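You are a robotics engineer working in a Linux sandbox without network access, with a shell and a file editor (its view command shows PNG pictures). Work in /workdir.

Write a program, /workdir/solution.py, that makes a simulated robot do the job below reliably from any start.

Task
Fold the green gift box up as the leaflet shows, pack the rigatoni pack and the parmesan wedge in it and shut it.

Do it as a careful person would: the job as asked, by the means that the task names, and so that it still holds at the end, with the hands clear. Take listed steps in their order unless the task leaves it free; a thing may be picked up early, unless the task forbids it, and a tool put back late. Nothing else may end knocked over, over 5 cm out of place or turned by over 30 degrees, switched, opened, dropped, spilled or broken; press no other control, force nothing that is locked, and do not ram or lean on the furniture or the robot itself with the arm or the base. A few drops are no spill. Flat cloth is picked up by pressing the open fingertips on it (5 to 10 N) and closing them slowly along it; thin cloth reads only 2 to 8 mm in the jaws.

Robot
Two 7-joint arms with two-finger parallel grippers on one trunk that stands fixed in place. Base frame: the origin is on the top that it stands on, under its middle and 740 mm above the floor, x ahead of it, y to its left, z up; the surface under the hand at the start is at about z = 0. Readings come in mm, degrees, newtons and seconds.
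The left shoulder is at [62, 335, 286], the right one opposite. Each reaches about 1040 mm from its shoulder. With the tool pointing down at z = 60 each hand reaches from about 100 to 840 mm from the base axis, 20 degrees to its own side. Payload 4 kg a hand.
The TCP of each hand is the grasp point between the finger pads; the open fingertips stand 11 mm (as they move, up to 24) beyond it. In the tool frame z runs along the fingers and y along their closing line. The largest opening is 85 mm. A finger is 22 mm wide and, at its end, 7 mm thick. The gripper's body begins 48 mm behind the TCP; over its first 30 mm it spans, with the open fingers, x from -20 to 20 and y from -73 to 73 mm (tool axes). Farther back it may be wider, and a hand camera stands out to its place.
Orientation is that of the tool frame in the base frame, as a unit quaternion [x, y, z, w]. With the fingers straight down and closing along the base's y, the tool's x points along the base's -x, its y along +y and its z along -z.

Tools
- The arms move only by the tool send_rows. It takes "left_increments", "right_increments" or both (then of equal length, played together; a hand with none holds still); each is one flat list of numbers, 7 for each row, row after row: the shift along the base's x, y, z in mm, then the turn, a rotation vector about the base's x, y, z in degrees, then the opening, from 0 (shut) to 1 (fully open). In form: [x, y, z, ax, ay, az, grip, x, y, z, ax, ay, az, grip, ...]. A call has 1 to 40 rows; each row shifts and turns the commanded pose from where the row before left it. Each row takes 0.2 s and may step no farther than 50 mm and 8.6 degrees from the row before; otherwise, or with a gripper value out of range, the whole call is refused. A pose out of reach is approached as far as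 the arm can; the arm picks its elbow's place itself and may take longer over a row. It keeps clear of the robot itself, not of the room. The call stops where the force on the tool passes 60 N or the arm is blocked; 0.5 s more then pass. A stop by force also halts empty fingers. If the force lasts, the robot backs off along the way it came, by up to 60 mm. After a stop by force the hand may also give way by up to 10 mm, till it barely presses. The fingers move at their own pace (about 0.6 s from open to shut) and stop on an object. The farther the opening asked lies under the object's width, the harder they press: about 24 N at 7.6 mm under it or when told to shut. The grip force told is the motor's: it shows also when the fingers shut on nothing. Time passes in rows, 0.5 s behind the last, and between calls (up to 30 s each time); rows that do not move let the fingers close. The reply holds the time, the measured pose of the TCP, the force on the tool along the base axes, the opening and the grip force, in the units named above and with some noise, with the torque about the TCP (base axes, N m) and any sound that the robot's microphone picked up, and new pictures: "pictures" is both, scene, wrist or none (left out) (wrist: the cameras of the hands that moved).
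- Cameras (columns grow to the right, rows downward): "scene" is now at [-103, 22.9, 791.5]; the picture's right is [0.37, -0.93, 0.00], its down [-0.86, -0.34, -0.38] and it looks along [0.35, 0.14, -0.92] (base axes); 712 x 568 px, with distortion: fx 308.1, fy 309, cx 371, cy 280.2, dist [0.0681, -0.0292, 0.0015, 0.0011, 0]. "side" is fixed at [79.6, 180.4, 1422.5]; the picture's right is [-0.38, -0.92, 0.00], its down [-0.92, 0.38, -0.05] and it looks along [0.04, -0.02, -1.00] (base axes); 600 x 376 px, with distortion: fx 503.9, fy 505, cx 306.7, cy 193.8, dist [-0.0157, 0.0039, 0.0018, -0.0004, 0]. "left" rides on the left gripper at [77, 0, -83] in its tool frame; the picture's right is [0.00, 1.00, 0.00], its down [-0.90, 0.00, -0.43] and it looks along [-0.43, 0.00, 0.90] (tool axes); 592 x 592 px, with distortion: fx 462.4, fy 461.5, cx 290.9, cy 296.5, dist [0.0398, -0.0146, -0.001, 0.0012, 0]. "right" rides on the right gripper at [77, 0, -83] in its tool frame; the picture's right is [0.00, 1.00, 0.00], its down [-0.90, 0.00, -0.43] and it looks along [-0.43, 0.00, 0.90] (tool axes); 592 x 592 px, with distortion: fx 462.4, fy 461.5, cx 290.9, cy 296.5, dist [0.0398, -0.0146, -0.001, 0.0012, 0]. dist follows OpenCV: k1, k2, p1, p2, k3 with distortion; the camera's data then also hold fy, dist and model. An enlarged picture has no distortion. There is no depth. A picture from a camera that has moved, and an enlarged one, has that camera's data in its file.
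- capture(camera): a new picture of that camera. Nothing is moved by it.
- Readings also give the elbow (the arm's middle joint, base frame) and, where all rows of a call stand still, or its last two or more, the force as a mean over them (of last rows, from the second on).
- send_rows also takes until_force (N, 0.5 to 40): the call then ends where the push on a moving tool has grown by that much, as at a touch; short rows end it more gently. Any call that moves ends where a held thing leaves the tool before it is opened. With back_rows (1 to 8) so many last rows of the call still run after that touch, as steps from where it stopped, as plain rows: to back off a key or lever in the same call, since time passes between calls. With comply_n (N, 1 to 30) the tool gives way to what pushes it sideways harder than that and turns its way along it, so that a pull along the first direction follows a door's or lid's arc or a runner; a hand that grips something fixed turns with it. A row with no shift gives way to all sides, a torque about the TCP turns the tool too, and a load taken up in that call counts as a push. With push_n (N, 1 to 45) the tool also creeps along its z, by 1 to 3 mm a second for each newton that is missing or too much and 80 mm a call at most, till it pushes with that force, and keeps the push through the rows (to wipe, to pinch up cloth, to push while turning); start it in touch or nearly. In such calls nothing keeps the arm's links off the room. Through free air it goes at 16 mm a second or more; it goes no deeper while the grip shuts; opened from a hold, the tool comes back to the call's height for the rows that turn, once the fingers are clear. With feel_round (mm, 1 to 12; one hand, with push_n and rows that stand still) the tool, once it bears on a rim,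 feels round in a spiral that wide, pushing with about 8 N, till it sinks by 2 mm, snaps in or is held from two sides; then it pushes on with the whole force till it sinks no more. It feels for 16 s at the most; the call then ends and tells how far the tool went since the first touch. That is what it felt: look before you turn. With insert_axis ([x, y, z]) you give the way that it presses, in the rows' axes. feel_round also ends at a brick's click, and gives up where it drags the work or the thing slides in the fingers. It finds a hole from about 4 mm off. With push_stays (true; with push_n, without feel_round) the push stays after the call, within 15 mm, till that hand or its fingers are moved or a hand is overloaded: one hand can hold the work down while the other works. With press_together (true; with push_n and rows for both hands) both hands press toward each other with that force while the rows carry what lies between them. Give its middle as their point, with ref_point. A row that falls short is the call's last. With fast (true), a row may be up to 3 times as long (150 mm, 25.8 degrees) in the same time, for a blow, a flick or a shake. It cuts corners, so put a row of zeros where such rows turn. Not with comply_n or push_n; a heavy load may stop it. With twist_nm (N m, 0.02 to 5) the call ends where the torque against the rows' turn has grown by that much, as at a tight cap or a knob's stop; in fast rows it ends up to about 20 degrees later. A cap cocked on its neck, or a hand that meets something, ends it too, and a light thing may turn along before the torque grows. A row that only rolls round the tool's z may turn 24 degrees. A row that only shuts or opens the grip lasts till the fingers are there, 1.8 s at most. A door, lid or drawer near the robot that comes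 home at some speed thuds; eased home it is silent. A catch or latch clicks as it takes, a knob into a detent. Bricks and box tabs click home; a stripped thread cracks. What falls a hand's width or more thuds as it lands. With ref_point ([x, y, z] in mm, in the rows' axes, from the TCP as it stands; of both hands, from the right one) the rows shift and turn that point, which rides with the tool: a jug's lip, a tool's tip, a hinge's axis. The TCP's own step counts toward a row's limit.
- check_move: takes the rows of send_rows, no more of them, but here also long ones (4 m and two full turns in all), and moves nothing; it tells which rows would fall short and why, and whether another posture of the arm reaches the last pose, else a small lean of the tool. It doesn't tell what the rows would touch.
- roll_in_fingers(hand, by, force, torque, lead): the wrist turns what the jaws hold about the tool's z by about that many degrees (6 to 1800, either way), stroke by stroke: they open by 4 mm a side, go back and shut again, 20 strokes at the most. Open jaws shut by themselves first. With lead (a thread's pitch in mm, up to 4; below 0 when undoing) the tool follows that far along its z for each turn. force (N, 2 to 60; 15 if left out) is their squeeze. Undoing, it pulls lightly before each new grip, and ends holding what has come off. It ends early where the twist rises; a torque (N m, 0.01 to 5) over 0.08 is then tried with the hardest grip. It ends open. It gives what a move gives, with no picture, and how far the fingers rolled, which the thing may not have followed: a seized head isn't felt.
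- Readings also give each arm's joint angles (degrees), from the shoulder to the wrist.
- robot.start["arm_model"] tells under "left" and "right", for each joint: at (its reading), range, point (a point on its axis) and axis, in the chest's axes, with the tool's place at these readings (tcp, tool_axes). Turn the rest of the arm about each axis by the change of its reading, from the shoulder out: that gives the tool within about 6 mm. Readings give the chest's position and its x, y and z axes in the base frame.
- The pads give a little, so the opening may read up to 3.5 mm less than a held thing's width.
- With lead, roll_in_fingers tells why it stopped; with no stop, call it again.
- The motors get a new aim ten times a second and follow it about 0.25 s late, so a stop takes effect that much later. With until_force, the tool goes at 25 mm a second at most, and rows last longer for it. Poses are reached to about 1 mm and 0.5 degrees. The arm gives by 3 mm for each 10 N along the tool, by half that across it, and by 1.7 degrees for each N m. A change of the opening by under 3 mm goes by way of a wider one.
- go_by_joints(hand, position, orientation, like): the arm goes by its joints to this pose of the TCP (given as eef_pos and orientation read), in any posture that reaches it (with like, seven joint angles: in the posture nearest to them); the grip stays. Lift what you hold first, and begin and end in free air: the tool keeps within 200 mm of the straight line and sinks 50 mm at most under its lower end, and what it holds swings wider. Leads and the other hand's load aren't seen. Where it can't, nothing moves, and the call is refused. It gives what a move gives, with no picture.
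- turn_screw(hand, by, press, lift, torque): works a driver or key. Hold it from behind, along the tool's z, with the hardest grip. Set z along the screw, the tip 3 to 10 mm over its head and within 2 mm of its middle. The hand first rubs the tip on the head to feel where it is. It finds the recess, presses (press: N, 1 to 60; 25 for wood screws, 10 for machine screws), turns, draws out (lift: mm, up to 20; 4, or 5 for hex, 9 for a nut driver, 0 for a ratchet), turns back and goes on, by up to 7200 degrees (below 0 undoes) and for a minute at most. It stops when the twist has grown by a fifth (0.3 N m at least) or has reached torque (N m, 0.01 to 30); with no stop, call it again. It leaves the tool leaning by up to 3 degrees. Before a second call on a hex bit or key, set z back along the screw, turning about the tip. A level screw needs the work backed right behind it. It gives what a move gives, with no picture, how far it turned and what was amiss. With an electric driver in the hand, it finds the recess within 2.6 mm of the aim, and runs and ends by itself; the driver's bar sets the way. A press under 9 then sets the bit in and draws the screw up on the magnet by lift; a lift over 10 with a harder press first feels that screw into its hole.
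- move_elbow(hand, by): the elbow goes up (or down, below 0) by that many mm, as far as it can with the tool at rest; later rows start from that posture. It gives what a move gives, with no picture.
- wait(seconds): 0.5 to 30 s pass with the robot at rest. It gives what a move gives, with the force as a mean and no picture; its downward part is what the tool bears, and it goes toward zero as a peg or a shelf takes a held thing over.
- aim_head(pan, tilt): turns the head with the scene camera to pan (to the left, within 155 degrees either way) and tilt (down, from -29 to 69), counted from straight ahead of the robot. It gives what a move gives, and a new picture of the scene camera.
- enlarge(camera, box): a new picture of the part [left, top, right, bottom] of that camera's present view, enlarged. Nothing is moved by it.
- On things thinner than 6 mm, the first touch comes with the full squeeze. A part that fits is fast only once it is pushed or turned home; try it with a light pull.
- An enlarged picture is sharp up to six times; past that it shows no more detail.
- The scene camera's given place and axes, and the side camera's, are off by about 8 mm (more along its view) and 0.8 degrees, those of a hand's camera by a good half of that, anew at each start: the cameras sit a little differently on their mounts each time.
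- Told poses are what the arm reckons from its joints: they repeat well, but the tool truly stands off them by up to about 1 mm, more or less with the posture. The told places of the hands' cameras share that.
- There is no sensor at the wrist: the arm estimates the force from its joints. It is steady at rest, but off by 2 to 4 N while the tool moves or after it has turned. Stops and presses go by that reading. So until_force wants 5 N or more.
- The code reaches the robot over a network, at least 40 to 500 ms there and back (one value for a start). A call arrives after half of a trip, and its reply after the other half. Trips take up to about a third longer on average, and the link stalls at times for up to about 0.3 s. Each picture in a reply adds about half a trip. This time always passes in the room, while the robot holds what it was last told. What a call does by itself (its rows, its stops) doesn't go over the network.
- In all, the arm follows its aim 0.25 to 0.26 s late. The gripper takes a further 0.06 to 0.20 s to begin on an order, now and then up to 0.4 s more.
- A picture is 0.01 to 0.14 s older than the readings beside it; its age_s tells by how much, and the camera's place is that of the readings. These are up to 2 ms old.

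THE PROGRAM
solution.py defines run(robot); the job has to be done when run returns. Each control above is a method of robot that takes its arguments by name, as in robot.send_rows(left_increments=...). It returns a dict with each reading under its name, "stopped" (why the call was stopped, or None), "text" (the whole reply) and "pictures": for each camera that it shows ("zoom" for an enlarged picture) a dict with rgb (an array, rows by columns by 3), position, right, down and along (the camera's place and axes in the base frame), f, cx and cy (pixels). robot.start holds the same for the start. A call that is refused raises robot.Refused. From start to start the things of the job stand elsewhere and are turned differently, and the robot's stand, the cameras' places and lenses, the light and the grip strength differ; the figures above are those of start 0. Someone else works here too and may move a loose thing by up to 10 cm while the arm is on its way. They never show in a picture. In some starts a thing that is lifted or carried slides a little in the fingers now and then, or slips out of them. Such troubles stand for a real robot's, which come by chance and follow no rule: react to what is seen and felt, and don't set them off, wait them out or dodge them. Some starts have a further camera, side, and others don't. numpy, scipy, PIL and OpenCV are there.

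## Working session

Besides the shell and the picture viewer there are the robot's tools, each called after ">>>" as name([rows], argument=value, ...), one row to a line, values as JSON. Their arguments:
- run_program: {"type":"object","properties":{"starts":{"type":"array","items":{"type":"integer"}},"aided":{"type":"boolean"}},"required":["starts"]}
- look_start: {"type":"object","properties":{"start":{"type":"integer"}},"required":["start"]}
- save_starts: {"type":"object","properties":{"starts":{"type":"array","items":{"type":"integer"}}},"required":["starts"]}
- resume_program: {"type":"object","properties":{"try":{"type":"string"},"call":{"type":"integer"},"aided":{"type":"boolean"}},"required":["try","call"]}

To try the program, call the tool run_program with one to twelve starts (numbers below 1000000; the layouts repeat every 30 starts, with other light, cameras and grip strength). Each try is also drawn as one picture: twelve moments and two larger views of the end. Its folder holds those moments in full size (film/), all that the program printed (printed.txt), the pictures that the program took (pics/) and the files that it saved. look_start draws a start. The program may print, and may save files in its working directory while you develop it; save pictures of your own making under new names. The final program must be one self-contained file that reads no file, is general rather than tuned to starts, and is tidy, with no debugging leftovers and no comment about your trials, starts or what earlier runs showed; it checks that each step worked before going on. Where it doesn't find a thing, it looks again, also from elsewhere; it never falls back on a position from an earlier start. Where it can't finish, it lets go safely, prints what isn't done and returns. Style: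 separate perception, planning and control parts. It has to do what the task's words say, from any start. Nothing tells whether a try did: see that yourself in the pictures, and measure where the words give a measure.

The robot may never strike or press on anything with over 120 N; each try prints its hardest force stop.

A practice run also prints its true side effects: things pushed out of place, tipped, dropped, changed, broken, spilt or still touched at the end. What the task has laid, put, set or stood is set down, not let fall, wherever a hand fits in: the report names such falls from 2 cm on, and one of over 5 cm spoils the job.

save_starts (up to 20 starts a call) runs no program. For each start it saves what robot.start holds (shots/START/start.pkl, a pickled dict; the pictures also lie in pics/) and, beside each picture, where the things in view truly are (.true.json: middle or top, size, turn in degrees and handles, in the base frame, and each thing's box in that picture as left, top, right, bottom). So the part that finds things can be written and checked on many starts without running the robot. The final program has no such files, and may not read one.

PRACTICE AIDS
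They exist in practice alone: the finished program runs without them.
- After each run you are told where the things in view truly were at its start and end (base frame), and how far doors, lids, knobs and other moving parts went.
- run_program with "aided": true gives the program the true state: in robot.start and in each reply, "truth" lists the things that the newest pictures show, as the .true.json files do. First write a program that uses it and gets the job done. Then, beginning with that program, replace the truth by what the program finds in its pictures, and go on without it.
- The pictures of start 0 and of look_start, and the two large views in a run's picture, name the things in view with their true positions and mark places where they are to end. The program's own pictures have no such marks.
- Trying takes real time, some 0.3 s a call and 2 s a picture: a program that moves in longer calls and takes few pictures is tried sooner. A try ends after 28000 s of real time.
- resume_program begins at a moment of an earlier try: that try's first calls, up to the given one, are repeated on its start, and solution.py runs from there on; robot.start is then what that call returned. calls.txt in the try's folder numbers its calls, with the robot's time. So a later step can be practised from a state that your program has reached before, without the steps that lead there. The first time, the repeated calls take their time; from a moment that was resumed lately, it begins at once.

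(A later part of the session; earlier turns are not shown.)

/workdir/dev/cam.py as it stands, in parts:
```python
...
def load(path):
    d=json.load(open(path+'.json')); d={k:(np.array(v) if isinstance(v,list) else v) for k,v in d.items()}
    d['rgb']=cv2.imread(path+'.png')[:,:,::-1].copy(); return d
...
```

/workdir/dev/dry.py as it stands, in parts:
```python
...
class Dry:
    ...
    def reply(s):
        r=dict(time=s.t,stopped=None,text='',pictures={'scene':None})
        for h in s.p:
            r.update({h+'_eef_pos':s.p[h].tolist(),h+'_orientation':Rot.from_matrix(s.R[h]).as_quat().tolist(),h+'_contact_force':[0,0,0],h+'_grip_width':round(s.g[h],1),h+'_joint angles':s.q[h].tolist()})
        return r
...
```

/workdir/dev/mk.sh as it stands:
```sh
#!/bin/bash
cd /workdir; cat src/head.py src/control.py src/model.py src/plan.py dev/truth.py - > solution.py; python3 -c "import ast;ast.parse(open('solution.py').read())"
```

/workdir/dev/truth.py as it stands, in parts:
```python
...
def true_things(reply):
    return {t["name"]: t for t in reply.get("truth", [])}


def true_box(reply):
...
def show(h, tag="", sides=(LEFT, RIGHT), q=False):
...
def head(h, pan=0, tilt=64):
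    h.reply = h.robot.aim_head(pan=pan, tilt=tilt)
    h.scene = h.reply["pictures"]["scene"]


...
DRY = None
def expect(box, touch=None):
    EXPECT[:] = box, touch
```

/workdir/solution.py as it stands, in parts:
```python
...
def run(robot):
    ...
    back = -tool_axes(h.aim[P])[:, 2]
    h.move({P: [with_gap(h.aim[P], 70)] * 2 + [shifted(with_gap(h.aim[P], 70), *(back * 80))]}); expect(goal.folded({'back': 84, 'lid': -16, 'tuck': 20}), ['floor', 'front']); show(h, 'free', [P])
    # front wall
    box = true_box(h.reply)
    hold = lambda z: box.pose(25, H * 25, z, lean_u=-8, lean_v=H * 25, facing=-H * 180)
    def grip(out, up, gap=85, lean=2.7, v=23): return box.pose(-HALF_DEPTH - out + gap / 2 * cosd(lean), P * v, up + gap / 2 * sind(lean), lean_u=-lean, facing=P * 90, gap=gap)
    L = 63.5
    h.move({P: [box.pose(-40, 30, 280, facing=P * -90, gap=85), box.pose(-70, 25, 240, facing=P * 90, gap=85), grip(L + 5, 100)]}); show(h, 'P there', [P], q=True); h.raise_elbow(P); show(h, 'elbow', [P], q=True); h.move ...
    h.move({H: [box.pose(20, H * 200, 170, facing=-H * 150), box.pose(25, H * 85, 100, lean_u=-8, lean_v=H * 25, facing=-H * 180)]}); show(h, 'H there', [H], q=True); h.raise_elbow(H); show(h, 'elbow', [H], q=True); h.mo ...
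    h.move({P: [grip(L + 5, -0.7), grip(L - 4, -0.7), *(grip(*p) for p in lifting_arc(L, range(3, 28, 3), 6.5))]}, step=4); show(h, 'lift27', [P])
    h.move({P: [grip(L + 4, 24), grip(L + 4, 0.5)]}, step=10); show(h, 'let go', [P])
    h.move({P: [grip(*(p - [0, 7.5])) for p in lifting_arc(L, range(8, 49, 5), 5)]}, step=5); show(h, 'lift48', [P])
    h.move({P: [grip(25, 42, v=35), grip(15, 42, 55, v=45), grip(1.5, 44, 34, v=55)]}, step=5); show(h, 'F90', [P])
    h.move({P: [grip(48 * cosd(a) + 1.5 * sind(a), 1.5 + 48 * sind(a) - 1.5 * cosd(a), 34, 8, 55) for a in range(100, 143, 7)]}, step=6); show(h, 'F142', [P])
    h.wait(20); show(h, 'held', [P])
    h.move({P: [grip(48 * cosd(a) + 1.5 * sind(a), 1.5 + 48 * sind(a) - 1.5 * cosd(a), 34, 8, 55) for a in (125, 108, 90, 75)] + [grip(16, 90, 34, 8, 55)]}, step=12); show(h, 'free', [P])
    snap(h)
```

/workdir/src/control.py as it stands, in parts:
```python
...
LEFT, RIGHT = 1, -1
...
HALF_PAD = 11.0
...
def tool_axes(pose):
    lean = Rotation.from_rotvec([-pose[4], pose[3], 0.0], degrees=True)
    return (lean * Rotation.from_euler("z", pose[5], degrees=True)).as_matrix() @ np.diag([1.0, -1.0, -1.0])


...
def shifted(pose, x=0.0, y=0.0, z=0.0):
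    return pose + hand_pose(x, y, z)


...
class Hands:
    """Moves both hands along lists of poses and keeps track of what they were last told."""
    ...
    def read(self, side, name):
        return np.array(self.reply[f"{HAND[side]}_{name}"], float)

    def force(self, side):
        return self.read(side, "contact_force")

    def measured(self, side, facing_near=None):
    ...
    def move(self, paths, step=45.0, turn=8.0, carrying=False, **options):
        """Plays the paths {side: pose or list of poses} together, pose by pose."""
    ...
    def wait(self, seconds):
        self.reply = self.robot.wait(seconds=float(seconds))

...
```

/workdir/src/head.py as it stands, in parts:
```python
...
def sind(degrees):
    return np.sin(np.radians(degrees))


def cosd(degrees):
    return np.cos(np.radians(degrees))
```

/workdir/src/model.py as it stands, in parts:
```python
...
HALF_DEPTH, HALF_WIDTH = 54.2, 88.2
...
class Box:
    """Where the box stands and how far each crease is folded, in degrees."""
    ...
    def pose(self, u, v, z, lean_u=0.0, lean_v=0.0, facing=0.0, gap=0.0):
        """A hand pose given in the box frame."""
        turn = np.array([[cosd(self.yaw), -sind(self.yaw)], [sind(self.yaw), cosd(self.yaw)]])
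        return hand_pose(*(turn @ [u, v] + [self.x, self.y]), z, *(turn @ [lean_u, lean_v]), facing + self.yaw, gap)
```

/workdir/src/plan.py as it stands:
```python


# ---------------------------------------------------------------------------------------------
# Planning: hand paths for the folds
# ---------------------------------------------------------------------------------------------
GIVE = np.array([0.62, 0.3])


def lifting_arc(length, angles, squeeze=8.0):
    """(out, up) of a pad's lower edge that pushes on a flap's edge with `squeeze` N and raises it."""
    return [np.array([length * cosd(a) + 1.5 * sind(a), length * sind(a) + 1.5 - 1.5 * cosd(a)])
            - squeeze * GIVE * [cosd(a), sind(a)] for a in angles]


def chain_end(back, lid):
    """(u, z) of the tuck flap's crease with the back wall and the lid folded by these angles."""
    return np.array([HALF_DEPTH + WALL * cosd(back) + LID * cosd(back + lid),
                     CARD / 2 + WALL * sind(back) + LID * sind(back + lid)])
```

View /tmp/m.png

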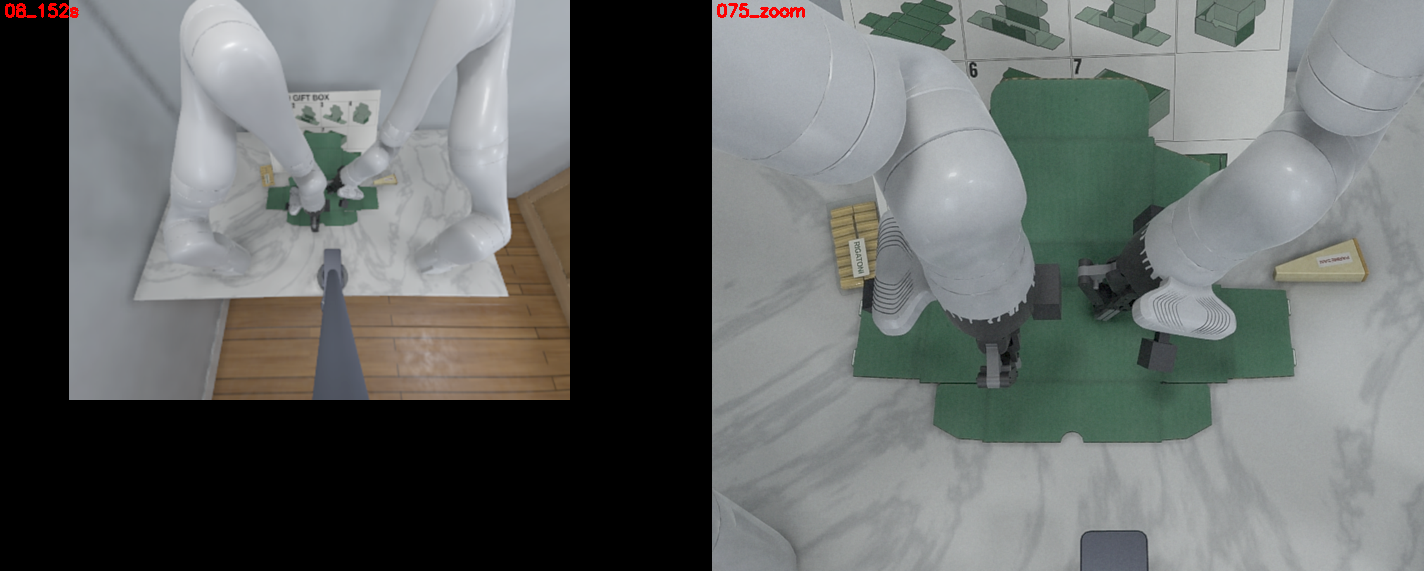

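```bash
cd /workdir; dev/mk.sh <<'E'
def run(robot):
    h = Hands(robot)
    h.aim[LEFT] = h.measured(LEFT, 90); h.aim[RIGHT] = h.measured(RIGHT, 180)
    head(h)
    H, P = RIGHT, LEFT
    box = true_box(h.reply)
    h.aim[H][2] = -1
    def grip(out, up, gap=85, lean=2.7, v=23): return box.pose(-HALF_DEPTH - out + gap / 2 * cosd(lean), P * v, up + gap / 2 * sind(lean), lean_u=-lean, facing=P * 90, gap=gap)
    L = 63.5
    print([t for t in h.reply['truth'] if 'front' in t['name']])
    for z in (4, 1, -0.7, -2): h.move({P: grip(L + 5, z)}, step=4); show(h, f'z{z}', [P])
    for d in (2, 0, -2, -4, -6): h.move({P: grip(L + d, -0.7)}, step=4); show(h, f'd{d}', [P, H])
    for a in range(3, 34, 3): h.move({P: grip(*lifting_arc(L, [a], 9.5)[0])}, step=4); show(h, f'a{a}', [P])
E
```

```text
(no output)
```

>>> resume_program(try="021_start4", call=47, aided=true)

```text
start 4: the program ran to its end; ended at 164 s after 21 calls; force stops 0; side effects: gift box is still touched; picture: runs/022_start4/film.png
truly, at the start (base frame, mm): green gift box middle [136.0, -31.0, 2.0], turned -90.0 degrees; rigatoni pack middle [317.0, 268.0, 10.0], turned -164.0 degrees; green gift box inside top [140.0, -31.0, 3.0], turned -90.0 degrees; parmesan wedge middle [370.0, -218.0, 9.0], turned 100.0 degrees; leaflet middle [521.0, 35.0, 133.0], turned -88.0 degrees; green gift box left lid wing middle [306.0, 70.0, 2.0], turned to 0.0 degrees (shut 90.0, open 0.0); green gift box tuck flap middle [386.0, -30.0, 2.0], turned to -0.0 degrees (shut 90.0, open 0.0); green gift box left back ear middle [220.0, 78.0, 2.0], turned to 0.0 degrees (shut 90.0, open 0.0); green gift box right lid wing middle [306.0, -131.0, 2.0], turned to 0.0 degrees (shut 90.0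, open 0.0); green gift box lid middle [306.0, -30.0, 2.0], turned to -0.0 degrees (shut 90.0, open 0.0); green gift box back wall middle [222.0, -31.0, 2.0], turned to -0.0 degrees (shut 90.0, open 0.0); green gift box left inner wall middle [136.0, 158.0, 2.0], turned to 0.0 degrees (shut 90.0, open 0.0); green gift box left wall top middle [136.0, 124.0, 2.0], turned to 0.0 degrees (shut 90.0, open 0.0); green gift box right back ear middle [221.0, -139.0, 2.0], turned to 0.0 degrees (shut 90.0, open 0.0); green gift box left outer wall middle [136.0, 89.0, 2.0], turned to -0.0 degrees (shut 90.0, open 0.0)
truly, at the end (base frame, mm): green gift box middle [301.0, 37.0, 2.0], turned -91.0 degrees; rigatoni pack middle [406.0, 267.0, 10.0], turned -166.0 degrees; green gift box inside top [305.0, 37.0, 3.0], turned -91.0 degrees; parmesan wedge middle [370.0, -218.0, 9.0], turned 100.0 degrees; green gift box front wall middle [216.0, 38.0, 2.0], turned to 0.0 degrees (shut 90.0, open 0.0); green gift box back wall middle [363.0, 36.0, 32.0], turned to 75.2 degrees (shut 90.0, open 0.0); green gift box right back ear middle [362.0, -73.0, 31.0], turned to -1.2 degrees (shut 90.0, open 0.0); green gift box right outer wall middle [300.0, -83.0, 2.0], turned to 0.1 degrees (shut 90.0, open 0.0); green gift box left front ear middle [218.0, 146.0, 2.0], turned to 0.2 degrees (shut 90.0, open 0.0); green gift box lid middle [402.0, 35.0, 105.0], turned to -21.1 degrees (shut 90.0, open 0.0); green gift box right wall top middle [300.0, -118.0, 2.0], turned to -0.0 degrees (shut 90.0, open 0.0); green gift box left outer wall middle [303.0, 157.0, 2.0], turned to 0.1 degrees (shut 90.0, open 0.0); green gift box right front ear middle [216.0, -71.0, 2.0], turned to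 0.3 degrees (shut 90.0, open 0.0); green gift box right lid wing middle [401.0, -65.0, 105.0], turned to 0.6 degrees (shut 90.0, open 0.0); green gift box left back ear middle [365.0, 145.0, 31.0], turned to -1.2 degrees (shut 90.0, open 0.0); green gift box left wall top middle [303.0, 191.0, 2.0], turned to 0.1 degrees (shut 90.0, open 0.0)
truly, parts that move: green gift box left lid wing turns from 90 (shut) to 0 (open) degrees: 0 at the start, 0 to 0.5 on the way, 0.5 at the end; green gift box tuck flap turns from 90 (shut) to 0 (open) degrees: -0 at the start, -8.7 to 89.7 on the way, 8.6 at the end; green gift box left back ear turns from 90 (shut) to 0 (open) degrees: 0 at the start, -2.9 to 0.5 on the way, -1.2 at the end; green gift box right lid wing turns from 90 (shut) to 0 (open) degrees: 0 at the start, 0 to 0.6 on the way, 0.6 at the end; green gift box lid turns from 90 (shut) to 0 (open) degrees: -0 at the start, -41 to 13.6 on the way, -21.1 at the end; green gift box back wall turns from 90 (shut) to 0 (open) degrees: -0 at the start, -0 to 136.7 on the way, 75.2 at the end; green gift box left inner wall turns from 90 (shut) to 0 (open) degrees: 0 at the start, 0 to 0 on the way, 0 at the end; green gift box left wall top turns from 90 (shut) to 0 (open) degrees: 0 at the start, 0 to 0.1 on the way, 0.1 at the end
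'green gift box left front ear', 'centre': [214.0, 144.0, 2.0], 'handles': [[218.0, 163.0, 2.0]], 'moves': 'turns', 'axis': [1.0, 0.0, 0.0], 'pivot': [212.0, 121.0, 2.0], 'now': 0.2, 'shut_open': [90.0, 0.0]}, {'name': 'green gift box right front ear', 'centre': [215.0, -73.0, 2.0], 'handles': [[219.0, -91.0, 2.0]], 'moves': 'turns', 'axis': [-1.0, 0.0, 0.0], 'pivot': [213.0, -49.0, 2.0], 'now': 0.3, 'shut_open': [90.0, 0.0]}]
z4 t=149 |l e=[ 0.6  0.5 -0.6] F=[-1 -3  0] w=84.7 | 298.9,36.0,0.1,t0 B76 L-21 lEb-1 rEb-1
z1 t=150 |l e=[0.4 0.  0.1] F=[-2 -2  1] w=84.7 | 298.9,36.0,0.1,t0 B76 L-21 lEb-1 rEb-1
z-0.7 t=151 |l e=[0.7 0.2 1.5] F=[-1 -3  4] w=85.1 | 298.9,36.0,0.1,t0 B76 L-21 lEb-1 rEb-1
z-2 t=151 |l e=[0.2 0.3 2.1] F=[-2 -2  6] w=85.5 | 298.9,36.0,0.1,t0 B76 L-21 lEb-1 rEb-1
d2 t=152 |l e=[-0.9  0.5  0.9] F=[-3 -2  3] w=85.1 |r e=[-0.   0.1  5.6] F=[-4 -4 16] w=0.0 | 298.9,36.0,0.1,t0 B76 L-21 lEb-1 rEb-1
d0 t=153 |l e=[-0.7  0.2  1.3] F=[-5 -2  2] w=85.1 |r e=[-0.   0.1  5.7] F=[-4 -4 16] w=0.0 | 298.9,36.0,0.1,t0 B76 L-21 lEb-1 rEb-1
d-2 t=154 |l e=[-1.   0.3  1.3] F=[-6 -2  2] w=85.1 |r e=[0.1 0.1 5.7] F=[-4 -4 16] w=0.0 | 299.0,36.0,0.0,t0 B76 L-21 lEb-1 rEb-1
d-4 t=154 |l e=[-2.8  0.4  1.1] F=[-10  -3   2] w=85.1 |r e=[0.2 0.2 5.7] F=[-4 -3 15] w=0.0 | 299.0,36.0,0.0,t0 B76 L-21 lEb-1 rEb-1
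d-6 t=155 |l e=[-3.6  1.1  0.9] F=[-9 -2  4] w=85.5 |r e=[1.1 0.2 5.9] F=[-3 -4 14] w=0.0 | 300.2,36.3,-0.3,t0 B76 L-21 lEb-1 rEb-1
a3 t=156 |l e=[-2.2  2.3 -0.7] F=[-8 -2 -1] w=85.1 | 301.1,36.5,-0.6,t0 F2 B75 L-21 lEb-1 rEb-1
a6 t=157 |l e=[-2.   1.9 -0.9] F=[-8  0 -2] w=85.1 | 301.1,36.5,-0.6,t0 F4 B75 L-21 lEb-1 rEb-1
a9 t=158 |l e=[-1.9  1.9 -0.8] F=[-7  1 -2] w=85.1 | 301.1,36.5,-0.6,t0 F7 B75 L-21 lEb-1 rEb-1
a12 t=158 |l e=[-1.9  1.6 -1. ] F=[-7  0 -2] w=85.1 | 301.1,36.5,-0.6,t0 F9 B75 L-21 lEb-1 rEb-1
a15 t=159 |l e=[ 0.7  0.3 -0.4] F=[-1 -2 -1] w=84.7 | 301.1,36.6,-0.6,t0 B75 L-21 lEb-1 rEb-1
a18 t=160 |l e=[ 0.6 -0.2  0.4] F=[-2 -2 -3] w=84.7 | 301.1,36.6,-0.6,t0 B75 L-21 lEb-1 rEb-1
a21 t=161 |l e=[ 0.6  0.  -0.4] F=[-2 -1 -1] w=84.7 | 301.1,36.6,-0.6,t0 B75 L-21 lEb-1 rEb-1
a24 t=161 |l e=[ 0.3  0.5 -0.1] F=[-2 -1 -2] w=84.7 | 301.1,36.6,-0.6,t0 B75 L-21 lEb-1 rEb-1
a27 t=162 |l e=[ 0.3  0.2 -0.8] F=[-3 -2 -1] w=84.7 | 301.1,36.6,-0.6,t0 B75 L-21 lEb-1 rEb-1
a30 t=163 |l e=[ 0.1  0.1 -0.3] F=[-2 -4 -1] w=84.7 | 301.1,36.6,-0.6,t0 B75 L-21 lEb-1 rEb-1
a33 t=164 |l e=[-0.   0.1 -0.8] F=[-3 -2 -1] w=84.7 | 301.1,36.6,-0.6,t0 B75 L-21 lEb-1 rEb-1
```

```bash
cd /workdir
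dev/mk.sh <<'E'
def run(robot):
    h = Hands(robot)
    h.aim[LEFT] = h.measured(LEFT, 90); h.aim[RIGHT] = h.measured(RIGHT, 180)
    head(h)
    H, P = RIGHT, LEFT
    box = true_box(h.reply)
    h.aim[H][2] = -1
    def grip(out, up, roll=0, gap=85, lean=2.7, v=23):
        p = box.pose(-HALF_DEPTH - out, P * v, up, lean_u=-lean, lean_v=P * roll, facing=P * 90, gap=gap)
        y = tool_axes(p)[:, 1]
        return shifted(p, *(y * np.sign(y[0]) * gap / 2))
    L = 63.5
    h.move({P: [grip(L + 4, 1), grip(L + 4, -0.7), grip(L - 5, -0.7)]}, step=4); show(h, 'squeezed', [P])
    for r in (8, 16, 25): h.move({P: grip(L - 5, -0.7 + 11 * sind(r) + r / 25, r)}, step=4); show(h, f'r{r}', [P])
    for a in range(6, 50, 4): h.move({P: grip(*lifting_arc(L, [a], 8)[0], 25)}, step=6); show(h, f'a{a}', [P])
E
```

```text
(no output)
```

>>> resume_program(try="021_start4", call=47, aided=true)

```text
start 4: the program crashed; ended at 153 s after 5 calls; force stops 0; side effects: gift box is still touched; gift box front is still touched; picture: runs/023_start4/film.png
truly, at the start (base frame, mm): green gift box middle [136.0, -31.0, 2.0], turned -90.0 degrees; rigatoni pack middle [317.0, 268.0, 10.0], turned -164.0 degrees; green gift box inside top [140.0, -31.0, 3.0], turned -90.0 degrees; parmesan wedge middle [370.0, -218.0, 9.0], turned 100.0 degrees; leaflet middle [521.0, 35.0, 133.0], turned -88.0 degrees; green gift box left lid wing middle [306.0, 70.0, 2.0], turned to 0.0 degrees (shut 90.0, open 0.0); green gift box tuck flap middle [386.0, -30.0, 2.0], turned to -0.0 degrees (shut 90.0, open 0.0); green gift box left back ear middle [220.0, 78.0, 2.0], turned to 0.0 degrees (shut 90.0, open 0.0); green gift box right lid wing middle [306.0,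 -131.0, 2.0], turned to 0.0 degrees (shut 90.0, open 0.0); green gift box lid middle [306.0, -30.0, 2.0], turned to -0.0 degrees (shut 90.0, open 0.0); green gift box back wall middle [222.0, -31.0, 2.0], turned to -0.0 degrees (shut 90.0, open 0.0); green gift box left inner wall middle [136.0, 158.0, 2.0], turned to 0.0 degrees (shut 90.0, open 0.0); green gift box left wall top middle [136.0, 124.0, 2.0], turned to 0.0 degrees (shut 90.0, open 0.0); green gift box right back ear middle [221.0, -139.0, 2.0], turned to 0.0 degrees (shut 90.0, open 0.0); green gift box left outer wall middle [136.0, 89.0, 2.0], turned to -0.0 degrees (shut 90.0, open 0.0)
truly, at the end (base frame, mm): green gift box middle [300.0, 36.0, 2.0], turned -90.0 degrees; rigatoni pack middle [404.0, 266.0, 10.0], turned -166.0 degrees; green gift box inside top [304.0, 36.0, 3.0], turned -90.0 degrees; parmesan wedge middle [370.0, -218.0, 9.0], turned 100.0 degrees; green gift box front wall middle [215.0, 37.0, 2.0], turned to 1.7 degrees (shut 90.0, open 0.0); green gift box back wall middle [362.0, 36.0, 32.0], turned to 75.9 degrees (shut 90.0, open 0.0); green gift box left front ear middle [217.0, 146.0, 3.0], turned to 0.2 degrees (shut 90.0, open 0.0); green gift box right outer wall middle [299.0, -84.0, 2.0], turned to 0.0 degrees (shut 90.0, open 0.0); green gift box lid middle [400.0, 36.0, 105.0], turned to -21.2 degrees (shut 90.0, open 0.0); green gift box left outer wall middle [301.0, 156.0, 2.0], turned to 0.2 degrees (shut 90.0, open 0.0); green gift box right wall top middle [299.0, -119.0, 2.0], turned to -0.0 degrees (shut 90.0, open 0.0); green gift box right front ear middle [215.0, -72.0, 3.0], turned to 0.3 degrees (shut 90.0, open 0.0); green gift box right lid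 wing middle [399.0, -65.0, 106.0], turned to 0.6 degrees (shut 90.0, open 0.0); green gift box left wall top middle [301.0, 191.0, 2.0], turned to 0.0 degrees (shut 90.0, open 0.0); green gift box left back ear middle [363.0, 145.0, 31.0], turned to -1.2 degrees (shut 90.0, open 0.0); green gift box right inner wall middle [299.0, -153.0, 2.0], turned to 0.5 degrees (shut 90.0, open 0.0)
truly, parts that move: green gift box left lid wing turns from 90 (shut) to 0 (open) degrees: 0 at the start, 0 to 0 on the way, 0 at the end; green gift box tuck flap turns from 90 (shut) to 0 (open) degrees: -0 at the start, -0 to -0 on the way, -0 at the end; green gift box left back ear turns from 90 (shut) to 0 (open) degrees: 0 at the start, -1.2 to 0 on the way, -1.2 at the end; green gift box right lid wing turns from 90 (shut) to 0 (open) degrees: 0 at the start, 0 to 0.6 on the way, 0.6 at the end; green gift box lid turns from 90 (shut) to 0 (open) degrees: -0 at the start, -21.2 to -0 on the way, -21.2 at the end; green gift box back wall turns from 90 (shut) to 0 (open) degrees: -0 at the start, -0 to 76.4 on the way, 75.9 at the end; green gift box left inner wall turns from 90 (shut) to 0 (open) degrees: 0 at the start, 0 to 0 on the way, 0 at the end; green gift box left wall top turns from 90 (shut) to 0 (open) degrees: 0 at the start, 0 to 0 on the way, 0 at the end
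squeezed t=150 |l e=[-3.2  0.7  1. ] F=[-10  -2   1] w=85.1 | 299.1,36.0,-0.1,t0 B76 L-21 lEb-1 rEb-1
r8 t=151 |l e=[-2.9  0.9  0.4] F=[-6 -4  3] w=85.1 | 299.8,36.0,-0.3,t0 F1 B76 L-21 lEb-1 rEb-1
r16 t=152 |l e=[-2.8  1.   0.1] F=[-7 -1  2] w=85.1 | 299.9,36.4,-0.4,t0 F2 B76 L-21 lEb-1 rEb-1
Traceback (most recent call last):
  File "solution.py", line 353, in run
    for r in (8, 16, 25): h.move({P: grip(L - 5, -0.7 + 11 * sind(r) + r / 25, r)}, step=4); show(h, f'r{r}', [P])
                          ~~~~~~^^^^^^^^^^^^^^^^^^^^^^^^^^^^^^^^^^^^^^^^^^^^^^^^^^^^^^^^^^^
  File "solution.py", line 112, in move
    raise Trouble(stop)
<run_path>.Trouble: left hand out of reach, approached as far as the arm can: row 1 (row 1: joint 4 at its end (1 is at the shoulder); short by 1.0 mm and 4.0 degrees)
```

```bash
cd /workdir; dev/mk.sh <<'E'
def run(robot):
    h = Hands(robot)
    h.aim[LEFT] = h.measured(LEFT, 90); h.aim[RIGHT] = h.measured(RIGHT, 180)
    head(h)
    H, P = RIGHT, LEFT
    box = true_box(h.reply)
    h.aim[H][2] = -1
    def grip(out, up, roll=0, gap=85, lean=2.7, v=23):
        p = box.pose(-HALF_DEPTH - out, P * v, up, lean_u=-lean, lean_v=P * roll, facing=P * 90, gap=gap)
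        y = tool_axes(p)[:, 1]
        return shifted(p, *(y * np.sign(y[0]) * gap / 2))
    L = 63.5
    h.move({P: [grip(L + 4, 1), grip(L + 4, -0.7), grip(L - 5, -0.7)]}, step=4); show(h, 'squeezed', [P])
    for r in (14,): h.move({P: grip(L - 5, -0.7 + 11 * sind(r) + r / 25, r)}, step=4); show(h, f'r{r}', [P])
    for a in range(6, 50, 4): h.move({P: grip(*lifting_arc(L, [a], 8)[0], 14)}, step=6); show(h, f'a{a}', [P])
E
```

```text
(no output)
```

>>> resume_program(try="021_start4", call=47, aided=true)

```text
start 4: the program ran to its end; ended at 160 s after 14 calls; force stops 0; side effects: gift box is still touched; picture: runs/024_start4/film.png
truly, at the start (base frame, mm): green gift box middle [136.0, -31.0, 2.0], turned -90.0 degrees; rigatoni pack middle [317.0, 268.0, 10.0], turned -164.0 degrees; green gift box inside top [140.0, -31.0, 3.0], turned -90.0 degrees; parmesan wedge middle [370.0, -218.0, 9.0], turned 100.0 degrees; leaflet middle [521.0, 35.0, 133.0], turned -88.0 degrees; green gift box left lid wing middle [306.0, 70.0, 2.0], turned to 0.0 degrees (shut 90.0, open 0.0); green gift box tuck flap middle [386.0, -30.0, 2.0], turned to -0.0 degrees (shut 90.0, open 0.0); green gift box left back ear middle [220.0, 78.0, 2.0], turned to 0.0 degrees (shut 90.0, open 0.0); green gift box right lid wing middle [306.0, -131.0, 2.0], turned to 0.0 degrees (shut 90.0, open 0.0); green gift box lid middle [306.0, -30.0, 2.0], turned to -0.0 degrees (shut 90.0, open 0.0); green gift box back wall middle [222.0, -31.0, 2.0], turned to -0.0 degrees (shut 90.0, open 0.0); green gift box left inner wall middle [136.0, 158.0, 2.0], turned to 0.0 degrees (shut 90.0, open 0.0); green gift box left wall top middle [136.0, 124.0, 2.0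], turned to 0.0 degrees (shut 90.0, open 0.0); green gift box right back ear middle [221.0, -139.0, 2.0], turned to 0.0 degrees (shut 90.0, open 0.0); green gift box left outer wall middle [136.0, 89.0, 2.0], turned to -0.0 degrees (shut 90.0, open 0.0)
truly, at the end (base frame, mm): green gift box middle [301.0, 37.0, 2.0], turned -91.0 degrees; rigatoni pack middle [406.0, 267.0, 10.0], turned -166.0 degrees; green gift box inside top [305.0, 37.0, 3.0], turned -91.0 degrees; parmesan wedge middle [370.0, -218.0, 9.0], turned 100.0 degrees; green gift box back wall middle [363.0, 36.0, 32.0], turned to 75.4 degrees (shut 90.0, open 0.0); green gift box front wall middle [215.0, 38.0, 2.0], turned to 0.1 degrees (shut 90.0, open 0.0); green gift box right outer wall middle [299.0, -83.0, 2.0], turned to 0.0 degrees (shut 90.0, open 0.0); green gift box left front ear middle [218.0, 147.0, 2.0], turned to 0.2 degrees (shut 90.0, open 0.0); green gift box lid middle [401.0, 35.0, 105.0], turned to -21.2 degrees (shut 90.0, open 0.0); green gift box right wall top middle [298.0, -118.0, 2.0], turned to -0.0 degrees (shut 90.0, open 0.0); green gift box left outer wall middle [302.0, 157.0, 2.0], turned to 0.2 degrees (shut 90.0, open 0.0); green gift box right front ear middle [215.0, -71.0, 2.0], turned to 0.3 degrees (shut 90.0, open 0.0); green gift box right lid wing middle [400.0, -65.0, 105.0], turned to 0.6 degrees (shut 90.0, open 0.0); green gift box left back ear middle [364.0, 145.0, 31.0], turned to -1.2 degrees (shut 90.0, open 0.0); green gift box left wall top middle [303.0, 192.0, 2.0], turned to 0.1 degrees (shut 90.0, open 0.0); green gift box right inner wall middle [298.0, -152.0, 2.0], turned to 0.5 degrees (shut 90.0, open 0.0)
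truly, parts that move: green gift box left lid wing turns from 90 (shut) to 0 (open) degrees: 0 at the start, 0 to 0 on the way, 0 at the end; green gift box tuck flap turns from 90 (shut) to 0 (open) degrees: -0 at the start, -0 to -0 on the way, -0 at the end; green gift box left back ear turns from 90 (shut) to 0 (open) degrees: 0 at the start, -1.2 to 0 on the way, -1.2 at the end; green gift box right lid wing turns from 90 (shut) to 0 (open) degrees: 0 at the start, 0 to 0.6 on the way, 0.6 at the end; green gift box lid turns from 90 (shut) to 0 (open) degrees: -0 at the start, -21.2 to -0 on the way, -21.2 at the end; green gift box back wall turns from 90 (shut) to 0 (open) degrees: -0 at the start, -0 to 76.4 on the way, 75.4 at the end; green gift box left inner wall turns from 90 (shut) to 0 (open) degrees: 0 at the start, 0 to 0 on the way, 0 at the end; green gift box left wall top turns from 90 (shut) to 0 (open) degrees: 0 at the start, 0 to 0.1 on the way, 0.1 at the end
squeezed t=150 |l e=[-3.4  0.4  0.9] F=[-9 -2  3] w=85.5 | 299.0,36.0,-0.0,t0 B76 L-21 lEb-1 rEb-1
r14 t=151 |l e=[-3.1  0.9  0.4] F=[-6 -3  4] w=85.5 | 299.8,36.4,-0.4,t0 B76 L-21 lEb-1 rEb-1
a6 t=152 |l e=[-2.4  1.2 -1.2] F=[-6  0 -2] w=85.1 | 300.2,36.5,-0.6,t0 F3 B76 L-21 lEb-1 rEb-1
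a10 t=153 |l e=[-2.4  1.4 -1.6] F=[-5 -2 -3] w=85.1 | 300.2,36.6,-0.6,t0 F6 B76 L-21 lEb-1 rEb-1
a14 t=153 |l e=[ 0.6  0.5 -0.5] F=[-2 -3 -1] w=84.7 | 300.7,36.6,-0.8,t0 B75 L-21 lEb-1 rEb-1
a18 t=154 |l e=[-0.4 -0.2 -0.1] F=[-3 -2 -2] w=84.7 | 300.7,36.6,-0.8,t0 B75 L-21 lEb-1 rEb-1
a22 t=155 |l e=[-0.2  0.1 -0.8] F=[-1 -2  0] w=84.7 | 300.9,36.6,-0.8,t0 B75 L-21 lEb-1 rEb-1
a26 t=156 |l e=[-0.   0.4 -0.3] F=[-2 -3 -1] w=84.7 | 300.9,36.6,-0.8,t0 B75 L-21 lEb-1 rEb-1
a30 t=156 |l e=[ 0.4  0.3 -0.4] F=[-3 -2 -2] w=84.7 | 300.9,36.6,-0.8,t0 B75 L-21 lEb-1 rEb-1
a34 t=157 |l e=[ 0.2  0.4 -0.2] F=[-3 -2 -1] w=84.7 | 300.9,36.6,-0.8,t0 B75 L-21 lEb-1 rEb-1
a38 t=158 |l e=[-0.  -0.  -0.4] F=[-2 -2 -1] w=84.7 | 300.9,36.6,-0.8,t0 B75 L-21 lEb-1 rEb-1
a42 t=159 |l e=[ 0.3  0.3 -0.3] F=[-1 -3 -2] w=84.7 | 300.9,36.6,-0.8,t0 B75 L-21 lEb-1 rEb-1
a46 t=160 |l e=[-0.1  0.6 -0.3] F=[-1 -1 -1] w=84.7 | 300.9,36.6,-0.8,t0 B75 L-21 lEb-1 rEb-1
```

```bash
cd /workdir; dev/mk.sh <<'E'
def run(robot):
    h = Hands(robot)
    h.aim[LEFT] = h.measured(LEFT, 90); h.aim[RIGHT] = h.measured(RIGHT, 180)
    head(h)
    H, P = RIGHT, LEFT
    h.aim[H][2] = -4; h.move({H: h.aim[H]})
    L = 61.5
    def F(): return true_things(h.reply)['green gift box front wall']['now']
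    for press, sq, lean, da in [(-0.7, 3, 2.7, 4), (-7, 3, 2.7, 4), (-7, 5, 2.7, 4), (-7, 2, 2.7, 4), (-12, 3, 2.7, 4), (-7, 3, 0, 4), (-7, 3, 6, 4), (-7, 3, 10, 4), (-7, 3, 2.7, 8), (-7, 3, 2.7, 2)]:
        box = true_box(h.reply)
        def grip(out, up, roll=0, gap=85, v=23):
            p = box.pose(-HALF_DEPTH - out, P * v, up, lean_u=-lean, lean_v=P * roll, facing=P * 90, gap=gap)
            y = tool_axes(p)[:, 1]
            return shifted(p, *(y * np.sign(y[0]) * gap / 2))
        h.move({P: [grip(L + 6, 4), grip(L + 6, 0.5), grip(L - sq, 0.5)]}, step=5); e0 = (h.measured(P) - h.aim[P])[0]
        h.move({P: [grip(L - sq, press)]}, step=5); z = h.measured(P)[2] - grip(L, 0)[2]; e1 = (h.measured(P) - h.aim[P])[0]; fz = h.force(P)[2]; w = h.read(P, 'grip_width')
        h.move({P: [grip(L - sq, 0.5), *(grip(*p) for p in lifting_arc(L, np.arange(da, 17, da), sq * 1.6))]}, step=12)
        a = [F()]; e2 = (h.measured(P) - h.aim[P])[:3]
        for _ in range(3): h.wait(0.7); a.append(F())
        print(f'press {press} sq {sq} lean {lean} da {da}: ex {e0:.1f} {e1:.1f} z {z:.1f} fz {fz:.0f} w {w} e2 {e2} F {a} box {box.x:.1f} {box.yaw:.1f}')
        h.move({P: [grip(L + 8, 16)]}, step=12)
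E
```

```text
(no output)
```

>>> resume_program(try="021_start4", call=47, aided=true)

```text
start 4: the program ran to its end; ended at 241 s after 73 calls; force stops 0; side effects: gift box is still touched; picture: runs/025_start4/film.png
truly, at the start (base frame, mm): green gift box middle [136.0, -31.0, 2.0], turned -90.0 degrees; rigatoni pack middle [317.0, 268.0, 10.0], turned -164.0 degrees; green gift box inside top [140.0, -31.0, 3.0], turned -90.0 degrees; parmesan wedge middle [370.0, -218.0, 9.0], turned 100.0 degrees; leaflet middle [521.0, 35.0, 133.0], turned -88.0 degrees; green gift box left lid wing middle [306.0, 70.0, 2.0], turned to 0.0 degrees (shut 90.0, open 0.0); green gift box tuck flap middle [386.0, -30.0, 2.0], turned to -0.0 degrees (shut 90.0, open 0.0); green gift box left back ear middle [220.0, 78.0, 2.0], turned to 0.0 degrees (shut 90.0, open 0.0); green gift box right lid wing middle [306.0, -131.0, 2.0], turned to 0.0 degrees (shut 90.0, open 0.0); green gift box lid middle [306.0, -30.0, 2.0], turned to -0.0 degrees (shut 90.0, open 0.0); green gift box back wall middle [222.0, -31.0, 2.0], turned to -0.0 degrees (shut 90.0, open 0.0); green gift box left inner wall middle [136.0, 158.0, 2.0], turned to 0.0 degrees (shut 90.0, open 0.0); green gift box left wall top middle [136.0, 124.0, 2.0], turned to 0.0 degrees (shut 90.0, open 0.0); green gift box right back ear middle [221.0, -139.0, 2.0], turned to 0.0 degrees (shut 90.0, open 0.0); green gift box left outer wall middle [136.0, 89.0, 2.0], turned to -0.0 degrees (shut 90.0, open 0.0)
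truly, at the end (base frame, mm): green gift box middle [320.0, 39.0, 2.0], turned -96.0 degrees; rigatoni pack middle [441.0, 278.0, 10.0], turned -162.0 degrees; green gift box inside top [323.0, 38.0, 3.0], turned -96.0 degrees; parmesan wedge middle [370.0, -218.0, 9.0], turned 100.0 degrees; green gift box front wall middle [235.0, 48.0, 2.0], turned to 0.5 degrees (shut 90.0, open 0.0); green gift box back wall middle [383.0, 32.0, 32.0], turned to 71.6 degrees (shut 90.0, open 0.0); green gift box right outer wall middle [306.0, -80.0, 2.0], turned to 0.0 degrees (shut 90.0, open 0.0); green gift box left front ear middle [248.0, 156.0, 2.0], turned to 0.1 degrees (shut 90.0, open 0.0); green gift box right front ear middle [224.0, -60.0, 2.0], turned to 0.2 degrees (shut 90.0, open 0.0); green gift box right wall top middle [302.0, -115.0, 2.0], turned to -0.0 degrees (shut 90.0, open 0.0); green gift box lid middle [426.0, 27.0, 102.0], turned to -20.8 degrees (shut 90.0, open 0.0); green gift box left outer wall middle [333.0, 158.0, 2.0], turned to 0.0 degrees (shut 90.0, open 0.0); green gift box right lid wing middle [415.0, -73.0, 102.0], turned to 0.6 degrees (shut 90.0, open 0.0); green gift box right inner wall middle [298.0, -149.0, 2.0], turned to 0.4 degrees (shut 90.0, open 0.0); green gift box left back ear middle [395.0, 140.0, 30.0], turned to -1.1 degrees (shut 90.0, open 0.0); green gift box left wall top middle [337.0, 193.0, 2.0], turned to 0.1 degrees (shut 90.0, open 0.0)
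truly, parts that move: green gift box left lid wing turns from 90 (shut) to 0 (open) degrees: 0 at the start, 0 to 0 on the way, 0 at the end; green gift box tuck flap turns from 90 (shut) to 0 (open) degrees: -0 at the start, -0 to -0 on the way, -0 at the end; green gift box left back ear turns from 90 (shut) to 0 (open) degrees: 0 at the start, -1.2 to 0 on the way, -1.1 at the end; green gift box right lid wing turns from 90 (shut) to 0 (open) degrees: 0 at the start, 0 to 0.6 on the way, 0.6 at the end; green gift box lid turns from 90 (shut) to 0 (open) degrees: -0 at the start, -21.2 to -0 on the way, -20.8 at the end; green gift box back wall turns from 90 (shut) to 0 (open) degrees: -0 at the start, -0 to 76.4 on the way, 71.6 at the end; green gift box left inner wall turns from 90 (shut) to 0 (open) degrees: 0 at the start, 0 to 0 on the way, 0 at the end; green gift box left wall top turns from 90 (shut) to 0 (open) degrees: 0 at the start, 0 to 0.1 on the way, 0.1 at the end
press -0.7 sq 3 lean 2.7 da 4: ex -2.7 -2.6 z 0.6 fz 4 w 85.1 e2 [ 0.1  0.4 -0.2] F [0.0, 0.0, 0.0, 0.0] box 298.9 0.1
press -7 sq 3 lean 2.7 da 4: ex -3.4 -3.2 z -0.3 fz 18 w 85.5 e2 [ 0.5  0.4 -0.6] F [0.0, 0.0, 0.0, 0.0] box 300.9 -0.6
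press -7 sq 5 lean 2.7 da 4: ex -3.9 -3.9 z -0.1 fz 20 w 85.5 e2 [-3.5  2.2 -2.3] F [12.6, 12.6, 12.6, 12.6] box 301.9 -1.4
press -7 sq 2 lean 2.7 da 4: ex -3.1 -2.8 z -0.1 fz 18 w 85.5 e2 [ 0.5  0.5 -0.6] F [0.0, 0.0, 0.0, 0.0] box 304.2 -2.3
press -12 sq 3 lean 2.7 da 4: ex -3.8 -3.5 z -0.4 fz 32 w 85.5 e2 [-3.   1.7 -2.9] F [11.8, 0.0, 0.0, 0.0] box 304.9 -2.7
press -7 sq 3 lean 0 da 4: ex -3.9 -3.8 z 0.6 fz 23 w 86.6 e2 [ 0.6 -0.3 -0.3] F [1.2, 1.2, 1.2, 1.2] box 306.0 -3.3
press -7 sq 3 lean 6 da 4: ex -1.5 -2.9 z -1.0 fz 16 w 85.9 e2 [ 0.5 -0.7 -0.2] F [0.9, 0.9, 0.9, 0.9] box 306.9 -4.0
press -7 sq 3 lean 10 da 4: ex -2.1 -4.0 z -1.2 fz 18 w 85.9 e2 [ 0.2 -0.4 -0.2] F [0.8, 0.8, 0.8, 0.8] box 309.9 -4.5
press -7 sq 3 lean 2.7 da 8: ex -1.7 -2.0 z -0.2 fz 19 w 85.5 e2 [ 0.7 -1.  -0.6] F [0.3, 0.3, 0.3, 0.3] box 313.0 -5.2
press -7 sq 3 lean 2.7 da 2: ex -1.9 -1.8 z -0.1 fz 18 w 85.5 e2 [ 1.   0.1 -0.8] F [0.5, 0.5, 0.5, 0.5] box 316.0 -6.0
```

```bash
cd /workdir
dev/mk.sh <<'E'
def run(robot):
    h = Hands(robot)
    h.aim[LEFT] = h.measured(LEFT, -90); h.aim[RIGHT] = h.measured(RIGHT, -90)
    head(h)
    H, P = RIGHT, LEFT
    expect(Box(298.5, 35.6, 0, {'back': 76, 'lid': -21}), ['floor', 'front'])
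    box = true_box(h.reply)
    if DRY: h.move({P: box.pose(80, 25, 240, lean_u=22, facing=-90, gap=70)}); show(h, 'setup')
    L = 62.5
    lean = 1.5
    def grip(out, up, gap=85): return box.pose(-HALF_DEPTH - out - HALF_PAD, 8, up, lean_u=-lean, facing=P * -180, gap=gap)
    hold = lambda z: box.pose(28, H * 15, z, lean_u=0, lean_v=H * 22, facing=H * 90)
    h.move({P: [box.pose(-40, 30, 260, facing=P * -120, gap=85), grip(L + 6, 200), grip(L + 6, 10)]}); show(h, 'P there', [P], q=True)
    h.move({H: [box.pose(20, H * 200, 170, facing=H * 90), hold(100), hold(14)]}); h.move({H: hold(-4)}, step=6); show(h, 'hold', [H], q=True)
    def F(): return true_things(h.reply)['green gift box front wall']['now']
    for press, sq, lean, da in [(-0.5, 5, 1.5, 4), (-0.5, 3, 1.5, 4), (-0.5, 7, 1.5, 4), (-0.5, 5, 0, 4), (-0.5, 5, 4, 4), (-6, 5, 1.5, 4), (-0.5, 2, 1.5, 4)]:
        box = true_box(h.reply)
        h.move({P: [grip(L + 5, 4), grip(L + 5, 0.5), grip(L - sq, 0.5)]}, step=5); e0 = (h.measured(P) - h.aim[P])[0]
        h.move({P: [grip(L - sq, press)]}, step=5); z = h.measured(P)[2]; fz = h.force(P)
        h.move({P: [grip(L - sq, 0.5), *(grip(*p) for p in lifting_arc(L, np.arange(da, 17, da), sq * 1.6))]}, step=12)
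        if DRY: show(h, 'lift'); break
        a = [F()]; e2 = (h.measured(P) - h.aim[P])[:3]; f2 = h.force(P)
        h.wait(1); a.append(F())
        print(f'press {press} sq {sq} lean {lean}: ex {e0:.1f} z {z:.1f} f {fz} e2 {e2} f2 {f2} F {a} box {box.x:.1f} {box.yaw:.1f} H {(h.measured(H) - h.aim[H])[:3]} {h.force(H)}')
        h.move({P: [grip(L + 8, 16)]}, step=12)
E
python3 dev/dry.py
```

```text
   [dry setup]  l:J4 122 J6 117 J7 175 MISS 271
   [dry P there] post -65 l:J4 135 J6 117 J7 175 MISS 245
   [dry hold] post -65 r>B -12 r>L -13 
   [dry lift] post -66 l:J4 135 J6 111 J7 163
time 18
```

```bash
cd /workdir; python3 - <<'E'
s=open('solution.py').read()
s=s.replace("    h.aim[LEFT] = h.measured(LEFT, -90); h.aim[RIGHT] = h.measured(RIGHT, -90)\n","    if not DRY: h.aim[LEFT] = h.measured(LEFT, -90); h.aim[RIGHT] = h.measured(RIGHT, -90)\n")
s=s.replace("box.pose(28, H * 15, z, lean_u=0, lean_v=H * 22, facing=H * 90)","box.pose(25, H * 20, z, lean_u=-5, lean_v=H * 25, facing=-H * 180)")
s=s.replace("box.pose(20, H * 200, 170, facing=H * 90)","box.pose(20, H * 200, 170, facing=-H * 150)")
open('solution.py','w').write(s)
E
python3 dev/dry.py
```

```text
   [dry setup]  
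   [dry P there] post 24 
   [dry hold] post 24 
   [dry lift] post 24 
time 24
```

>>> resume_program(try="021_start4", call=40, aided=true)

```text
start 4: the program ran to its end; ended at 189 s after 39 calls; force stops 0; side effects: gift box is still touched; picture: runs/026_start4/film.png
truly, at the start (base frame, mm): green gift box middle [136.0, -31.0, 2.0], turned -90.0 degrees; rigatoni pack middle [317.0, 268.0, 10.0], turned -164.0 degrees; green gift box inside top [140.0, -31.0, 3.0], turned -90.0 degrees; parmesan wedge middle [370.0, -218.0, 9.0], turned 100.0 degrees; leaflet middle [521.0, 35.0, 133.0], turned -88.0 degrees; green gift box left lid wing middle [306.0, 70.0, 2.0], turned to 0.0 degrees (shut 90.0, open 0.0); green gift box tuck flap middle [386.0, -30.0, 2.0], turned to -0.0 degrees (shut 90.0, open 0.0); green gift box left back ear middle [220.0, 78.0, 2.0], turned to 0.0 degrees (shut 90.0, open 0.0); green gift box right lid wing middle [306.0, -131.0, 2.0], turned to 0.0 degrees (shut 90.0, open 0.0); green gift box lid middle [306.0, -30.0, 2.0], turned to -0.0 degrees (shut 90.0, open 0.0); green gift box back wall middle [222.0, -31.0, 2.0], turned to -0.0 degrees (shut 90.0, open 0.0); green gift box left inner wall middle [136.0, 158.0, 2.0], turned to 0.0 degrees (shut 90.0, open 0.0); green gift box left wall top middle [136.0, 124.0, 2.0], turned to 0.0 degrees (shut 90.0, open 0.0); green gift box right back ear middle [221.0, -139.0, 2.0], turned to 0.0 degrees (shut 90.0, open 0.0); green gift box left outer wall middle [136.0, 89.0, 2.0], turned to -0.0 degrees (shut 90.0, open 0.0)
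truly, at the end (base frame, mm): green gift box middle [311.0, 38.0, 2.0], turned -93.0 degrees; rigatoni pack middle [423.0, 272.0, 10.0], turned -165.0 degrees; green gift box inside top [315.0, 38.0, 3.0], turned -93.0 degrees; parmesan wedge middle [370.0, -218.0, 9.0], turned 100.0 degrees; green gift box front wall middle [226.0, 43.0, 2.0], turned to 0.0 degrees (shut 90.0, open 0.0); green gift box back wall middle [374.0, 35.0, 32.0], turned to 72.8 degrees (shut 90.0, open 0.0); green gift box right back ear middle [369.0, -74.0, 30.0], turned to -1.1 degrees (shut 90.0, open 0.0); green gift box right outer wall middle [305.0, -82.0, 2.0], turned to 0.4 degrees (shut 90.0, open 0.0); green gift box left front ear middle [233.0, 151.0, 2.0], turned to 0.2 degrees (shut 90.0, open 0.0); green gift box lid middle [416.0, 33.0, 103.0], turned to -21.1 degrees (shut 90.0, open 0.0); green gift box right wall top middle [303.0, -117.0, 2.0], turned to -0.0 degrees (shut 90.0, open 0.0); green gift box right front ear middle [221.0, -66.0, 2.0], turned to 0.2 degrees (shut 90.0, open 0.0); green gift box right lid wing middle [411.0, -67.0, 103.0], turned to 0.6 degrees (shut 90.0, open 0.0); green gift box left back ear middle [380.0, 143.0, 30.0], turned to -1.1 degrees (shut 90.0, open 0.0); green gift box left outer wall middle [317.0, 158.0, 2.0], turned to 0.2 degrees (shut 90.0, open 0.0); green gift box right inner wall middle [301.0, -151.0, 2.0], turned to 0.5 degrees (shut 90.0, open 0.0)
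truly, parts that move: green gift box left lid wing turns from 90 (shut) to 0 (open) degrees: 0 at the start, 0 to 0.5 on the way, 0.5 at the end; green gift box tuck flap turns from 90 (shut) to 0 (open) degrees: -0 at the start, -8.7 to 89.7 on the way, 8.6 at the end; green gift box left back ear turns from 90 (shut) to 0 (open) degrees: 0 at the start, -2.9 to 0.5 on the way, -1.1 at the end; green gift box right lid wing turns from 90 (shut) to 0 (open) degrees: 0 at the start, 0 to 0.6 on the way, 0.6 at the end; green gift box lid turns from 90 (shut) to 0 (open) degrees: -0 at the start, -41 to 13.6 on the way, -21.1 at the end; green gift box back wall turns from 90 (shut) to 0 (open) degrees: -0 at the start, -0 to 136.7 on the way, 72.8 at the end; green gift box left inner wall turns from 90 (shut) to 0 (open) degrees: 0 at the start, 0 to 0 on the way, 0 at the end; green gift box left wall top turns from 90 (shut) to 0 (open) degrees: 0 at the start, 0 to 0 on the way, 0 at the end
P there t=132 |l e=[ 0.8  0.7 -2. ] F=[-2 -1 -1] w=82.8 q=[ 59  35 -16 133  41  17  68] | 298.8,35.8,0.2,t0 B76 L-21 T9 lEb-1 rEb-1
hold t=142 |r e=[-1.2 -1.2  8.1] F=[-3 -4 19] w=0.0 q=[ 27  40 -18 132  21 -11 120] | 299.0,35.8,0.0,t0 B76 L-21 T9 lEb-1 rEb-1
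press -0.5 sq 5 lean 1.5: ex -4.0 z 0.8 f [-12.4   0.6   8.7] e2 [-3.   2.2 -2.3] f2 [-7.1  0.4 -2.4] F [11.1, 11.1] box 299.0 0.0 H [ 1.1 -0.4  8.2] [-1.  -3.8 16.6]
press -0.5 sq 3 lean 1.5: ex -3.3 z 0.7 f [-9.6  0.2  7. ] e2 [-2.6  1.1 -2.1] f2 [-6.9 -0.1 -3.9] F [12.6, 12.6] box 301.8 -0.3 H [ 1.9 -0.4  8.2] [ 0.1 -3.2 16.3]
press -0.5 sq 7 lean 1.5: ex -5.2 z 0.9 f [-15.1   0.4   7.8] e2 [-4.   1.8 -2.2] f2 [-9.5  1.1 -2.9] F [12.0, 12.0] box 302.7 -0.6 H [3.  0.2 8. ] [ 0.9 -2.2 15.4]
press -0.5 sq 5 lean 0: ex -5.1 z 0.7 f [-15.2   0.6   6.2] e2 [-4.1  1.5 -2.1] f2 [-11.8  -0.2  -3.5] F [12.5, 12.5] box 306.0 -1.4 H [3.5 0.4 8.4] [ 2.4 -1.6 14.6]
press -0.5 sq 5 lean 4: ex -5.2 z 1.1 f [-13.8   0.2   8.5] e2 [-3.8  1.8 -2.1] f2 [-10.4   1.6  -2.7] F [11.9, 11.9] box 307.7 -2.0 H [3.4 0.5 8.4] [ 2.7 -1.2 15.2]
press -6 sq 5 lean 1.5: ex -4.9 z 0.8 f [-14.9   3.5  21.3] e2 [-3.8  1.6 -2.5] f2 [-9.5  0.2 -3.2] F [12.0, 12.0] box 309.1 -2.3 H [3.3 0.5 8.4] [ 2.5 -1.3 15.8]
press -0.5 sq 2 lean 1.5: ex -2.3 z 0.8 f [-9.2  0.6  6. ] e2 [-2.3  1.6 -2.2] f2 [-7.7 -0.3 -3.1] F [12.1, 12.1] box 310.9 -2.9 H [3.4 0.7 8.4] [ 2.6 -1.3 15.9]
```

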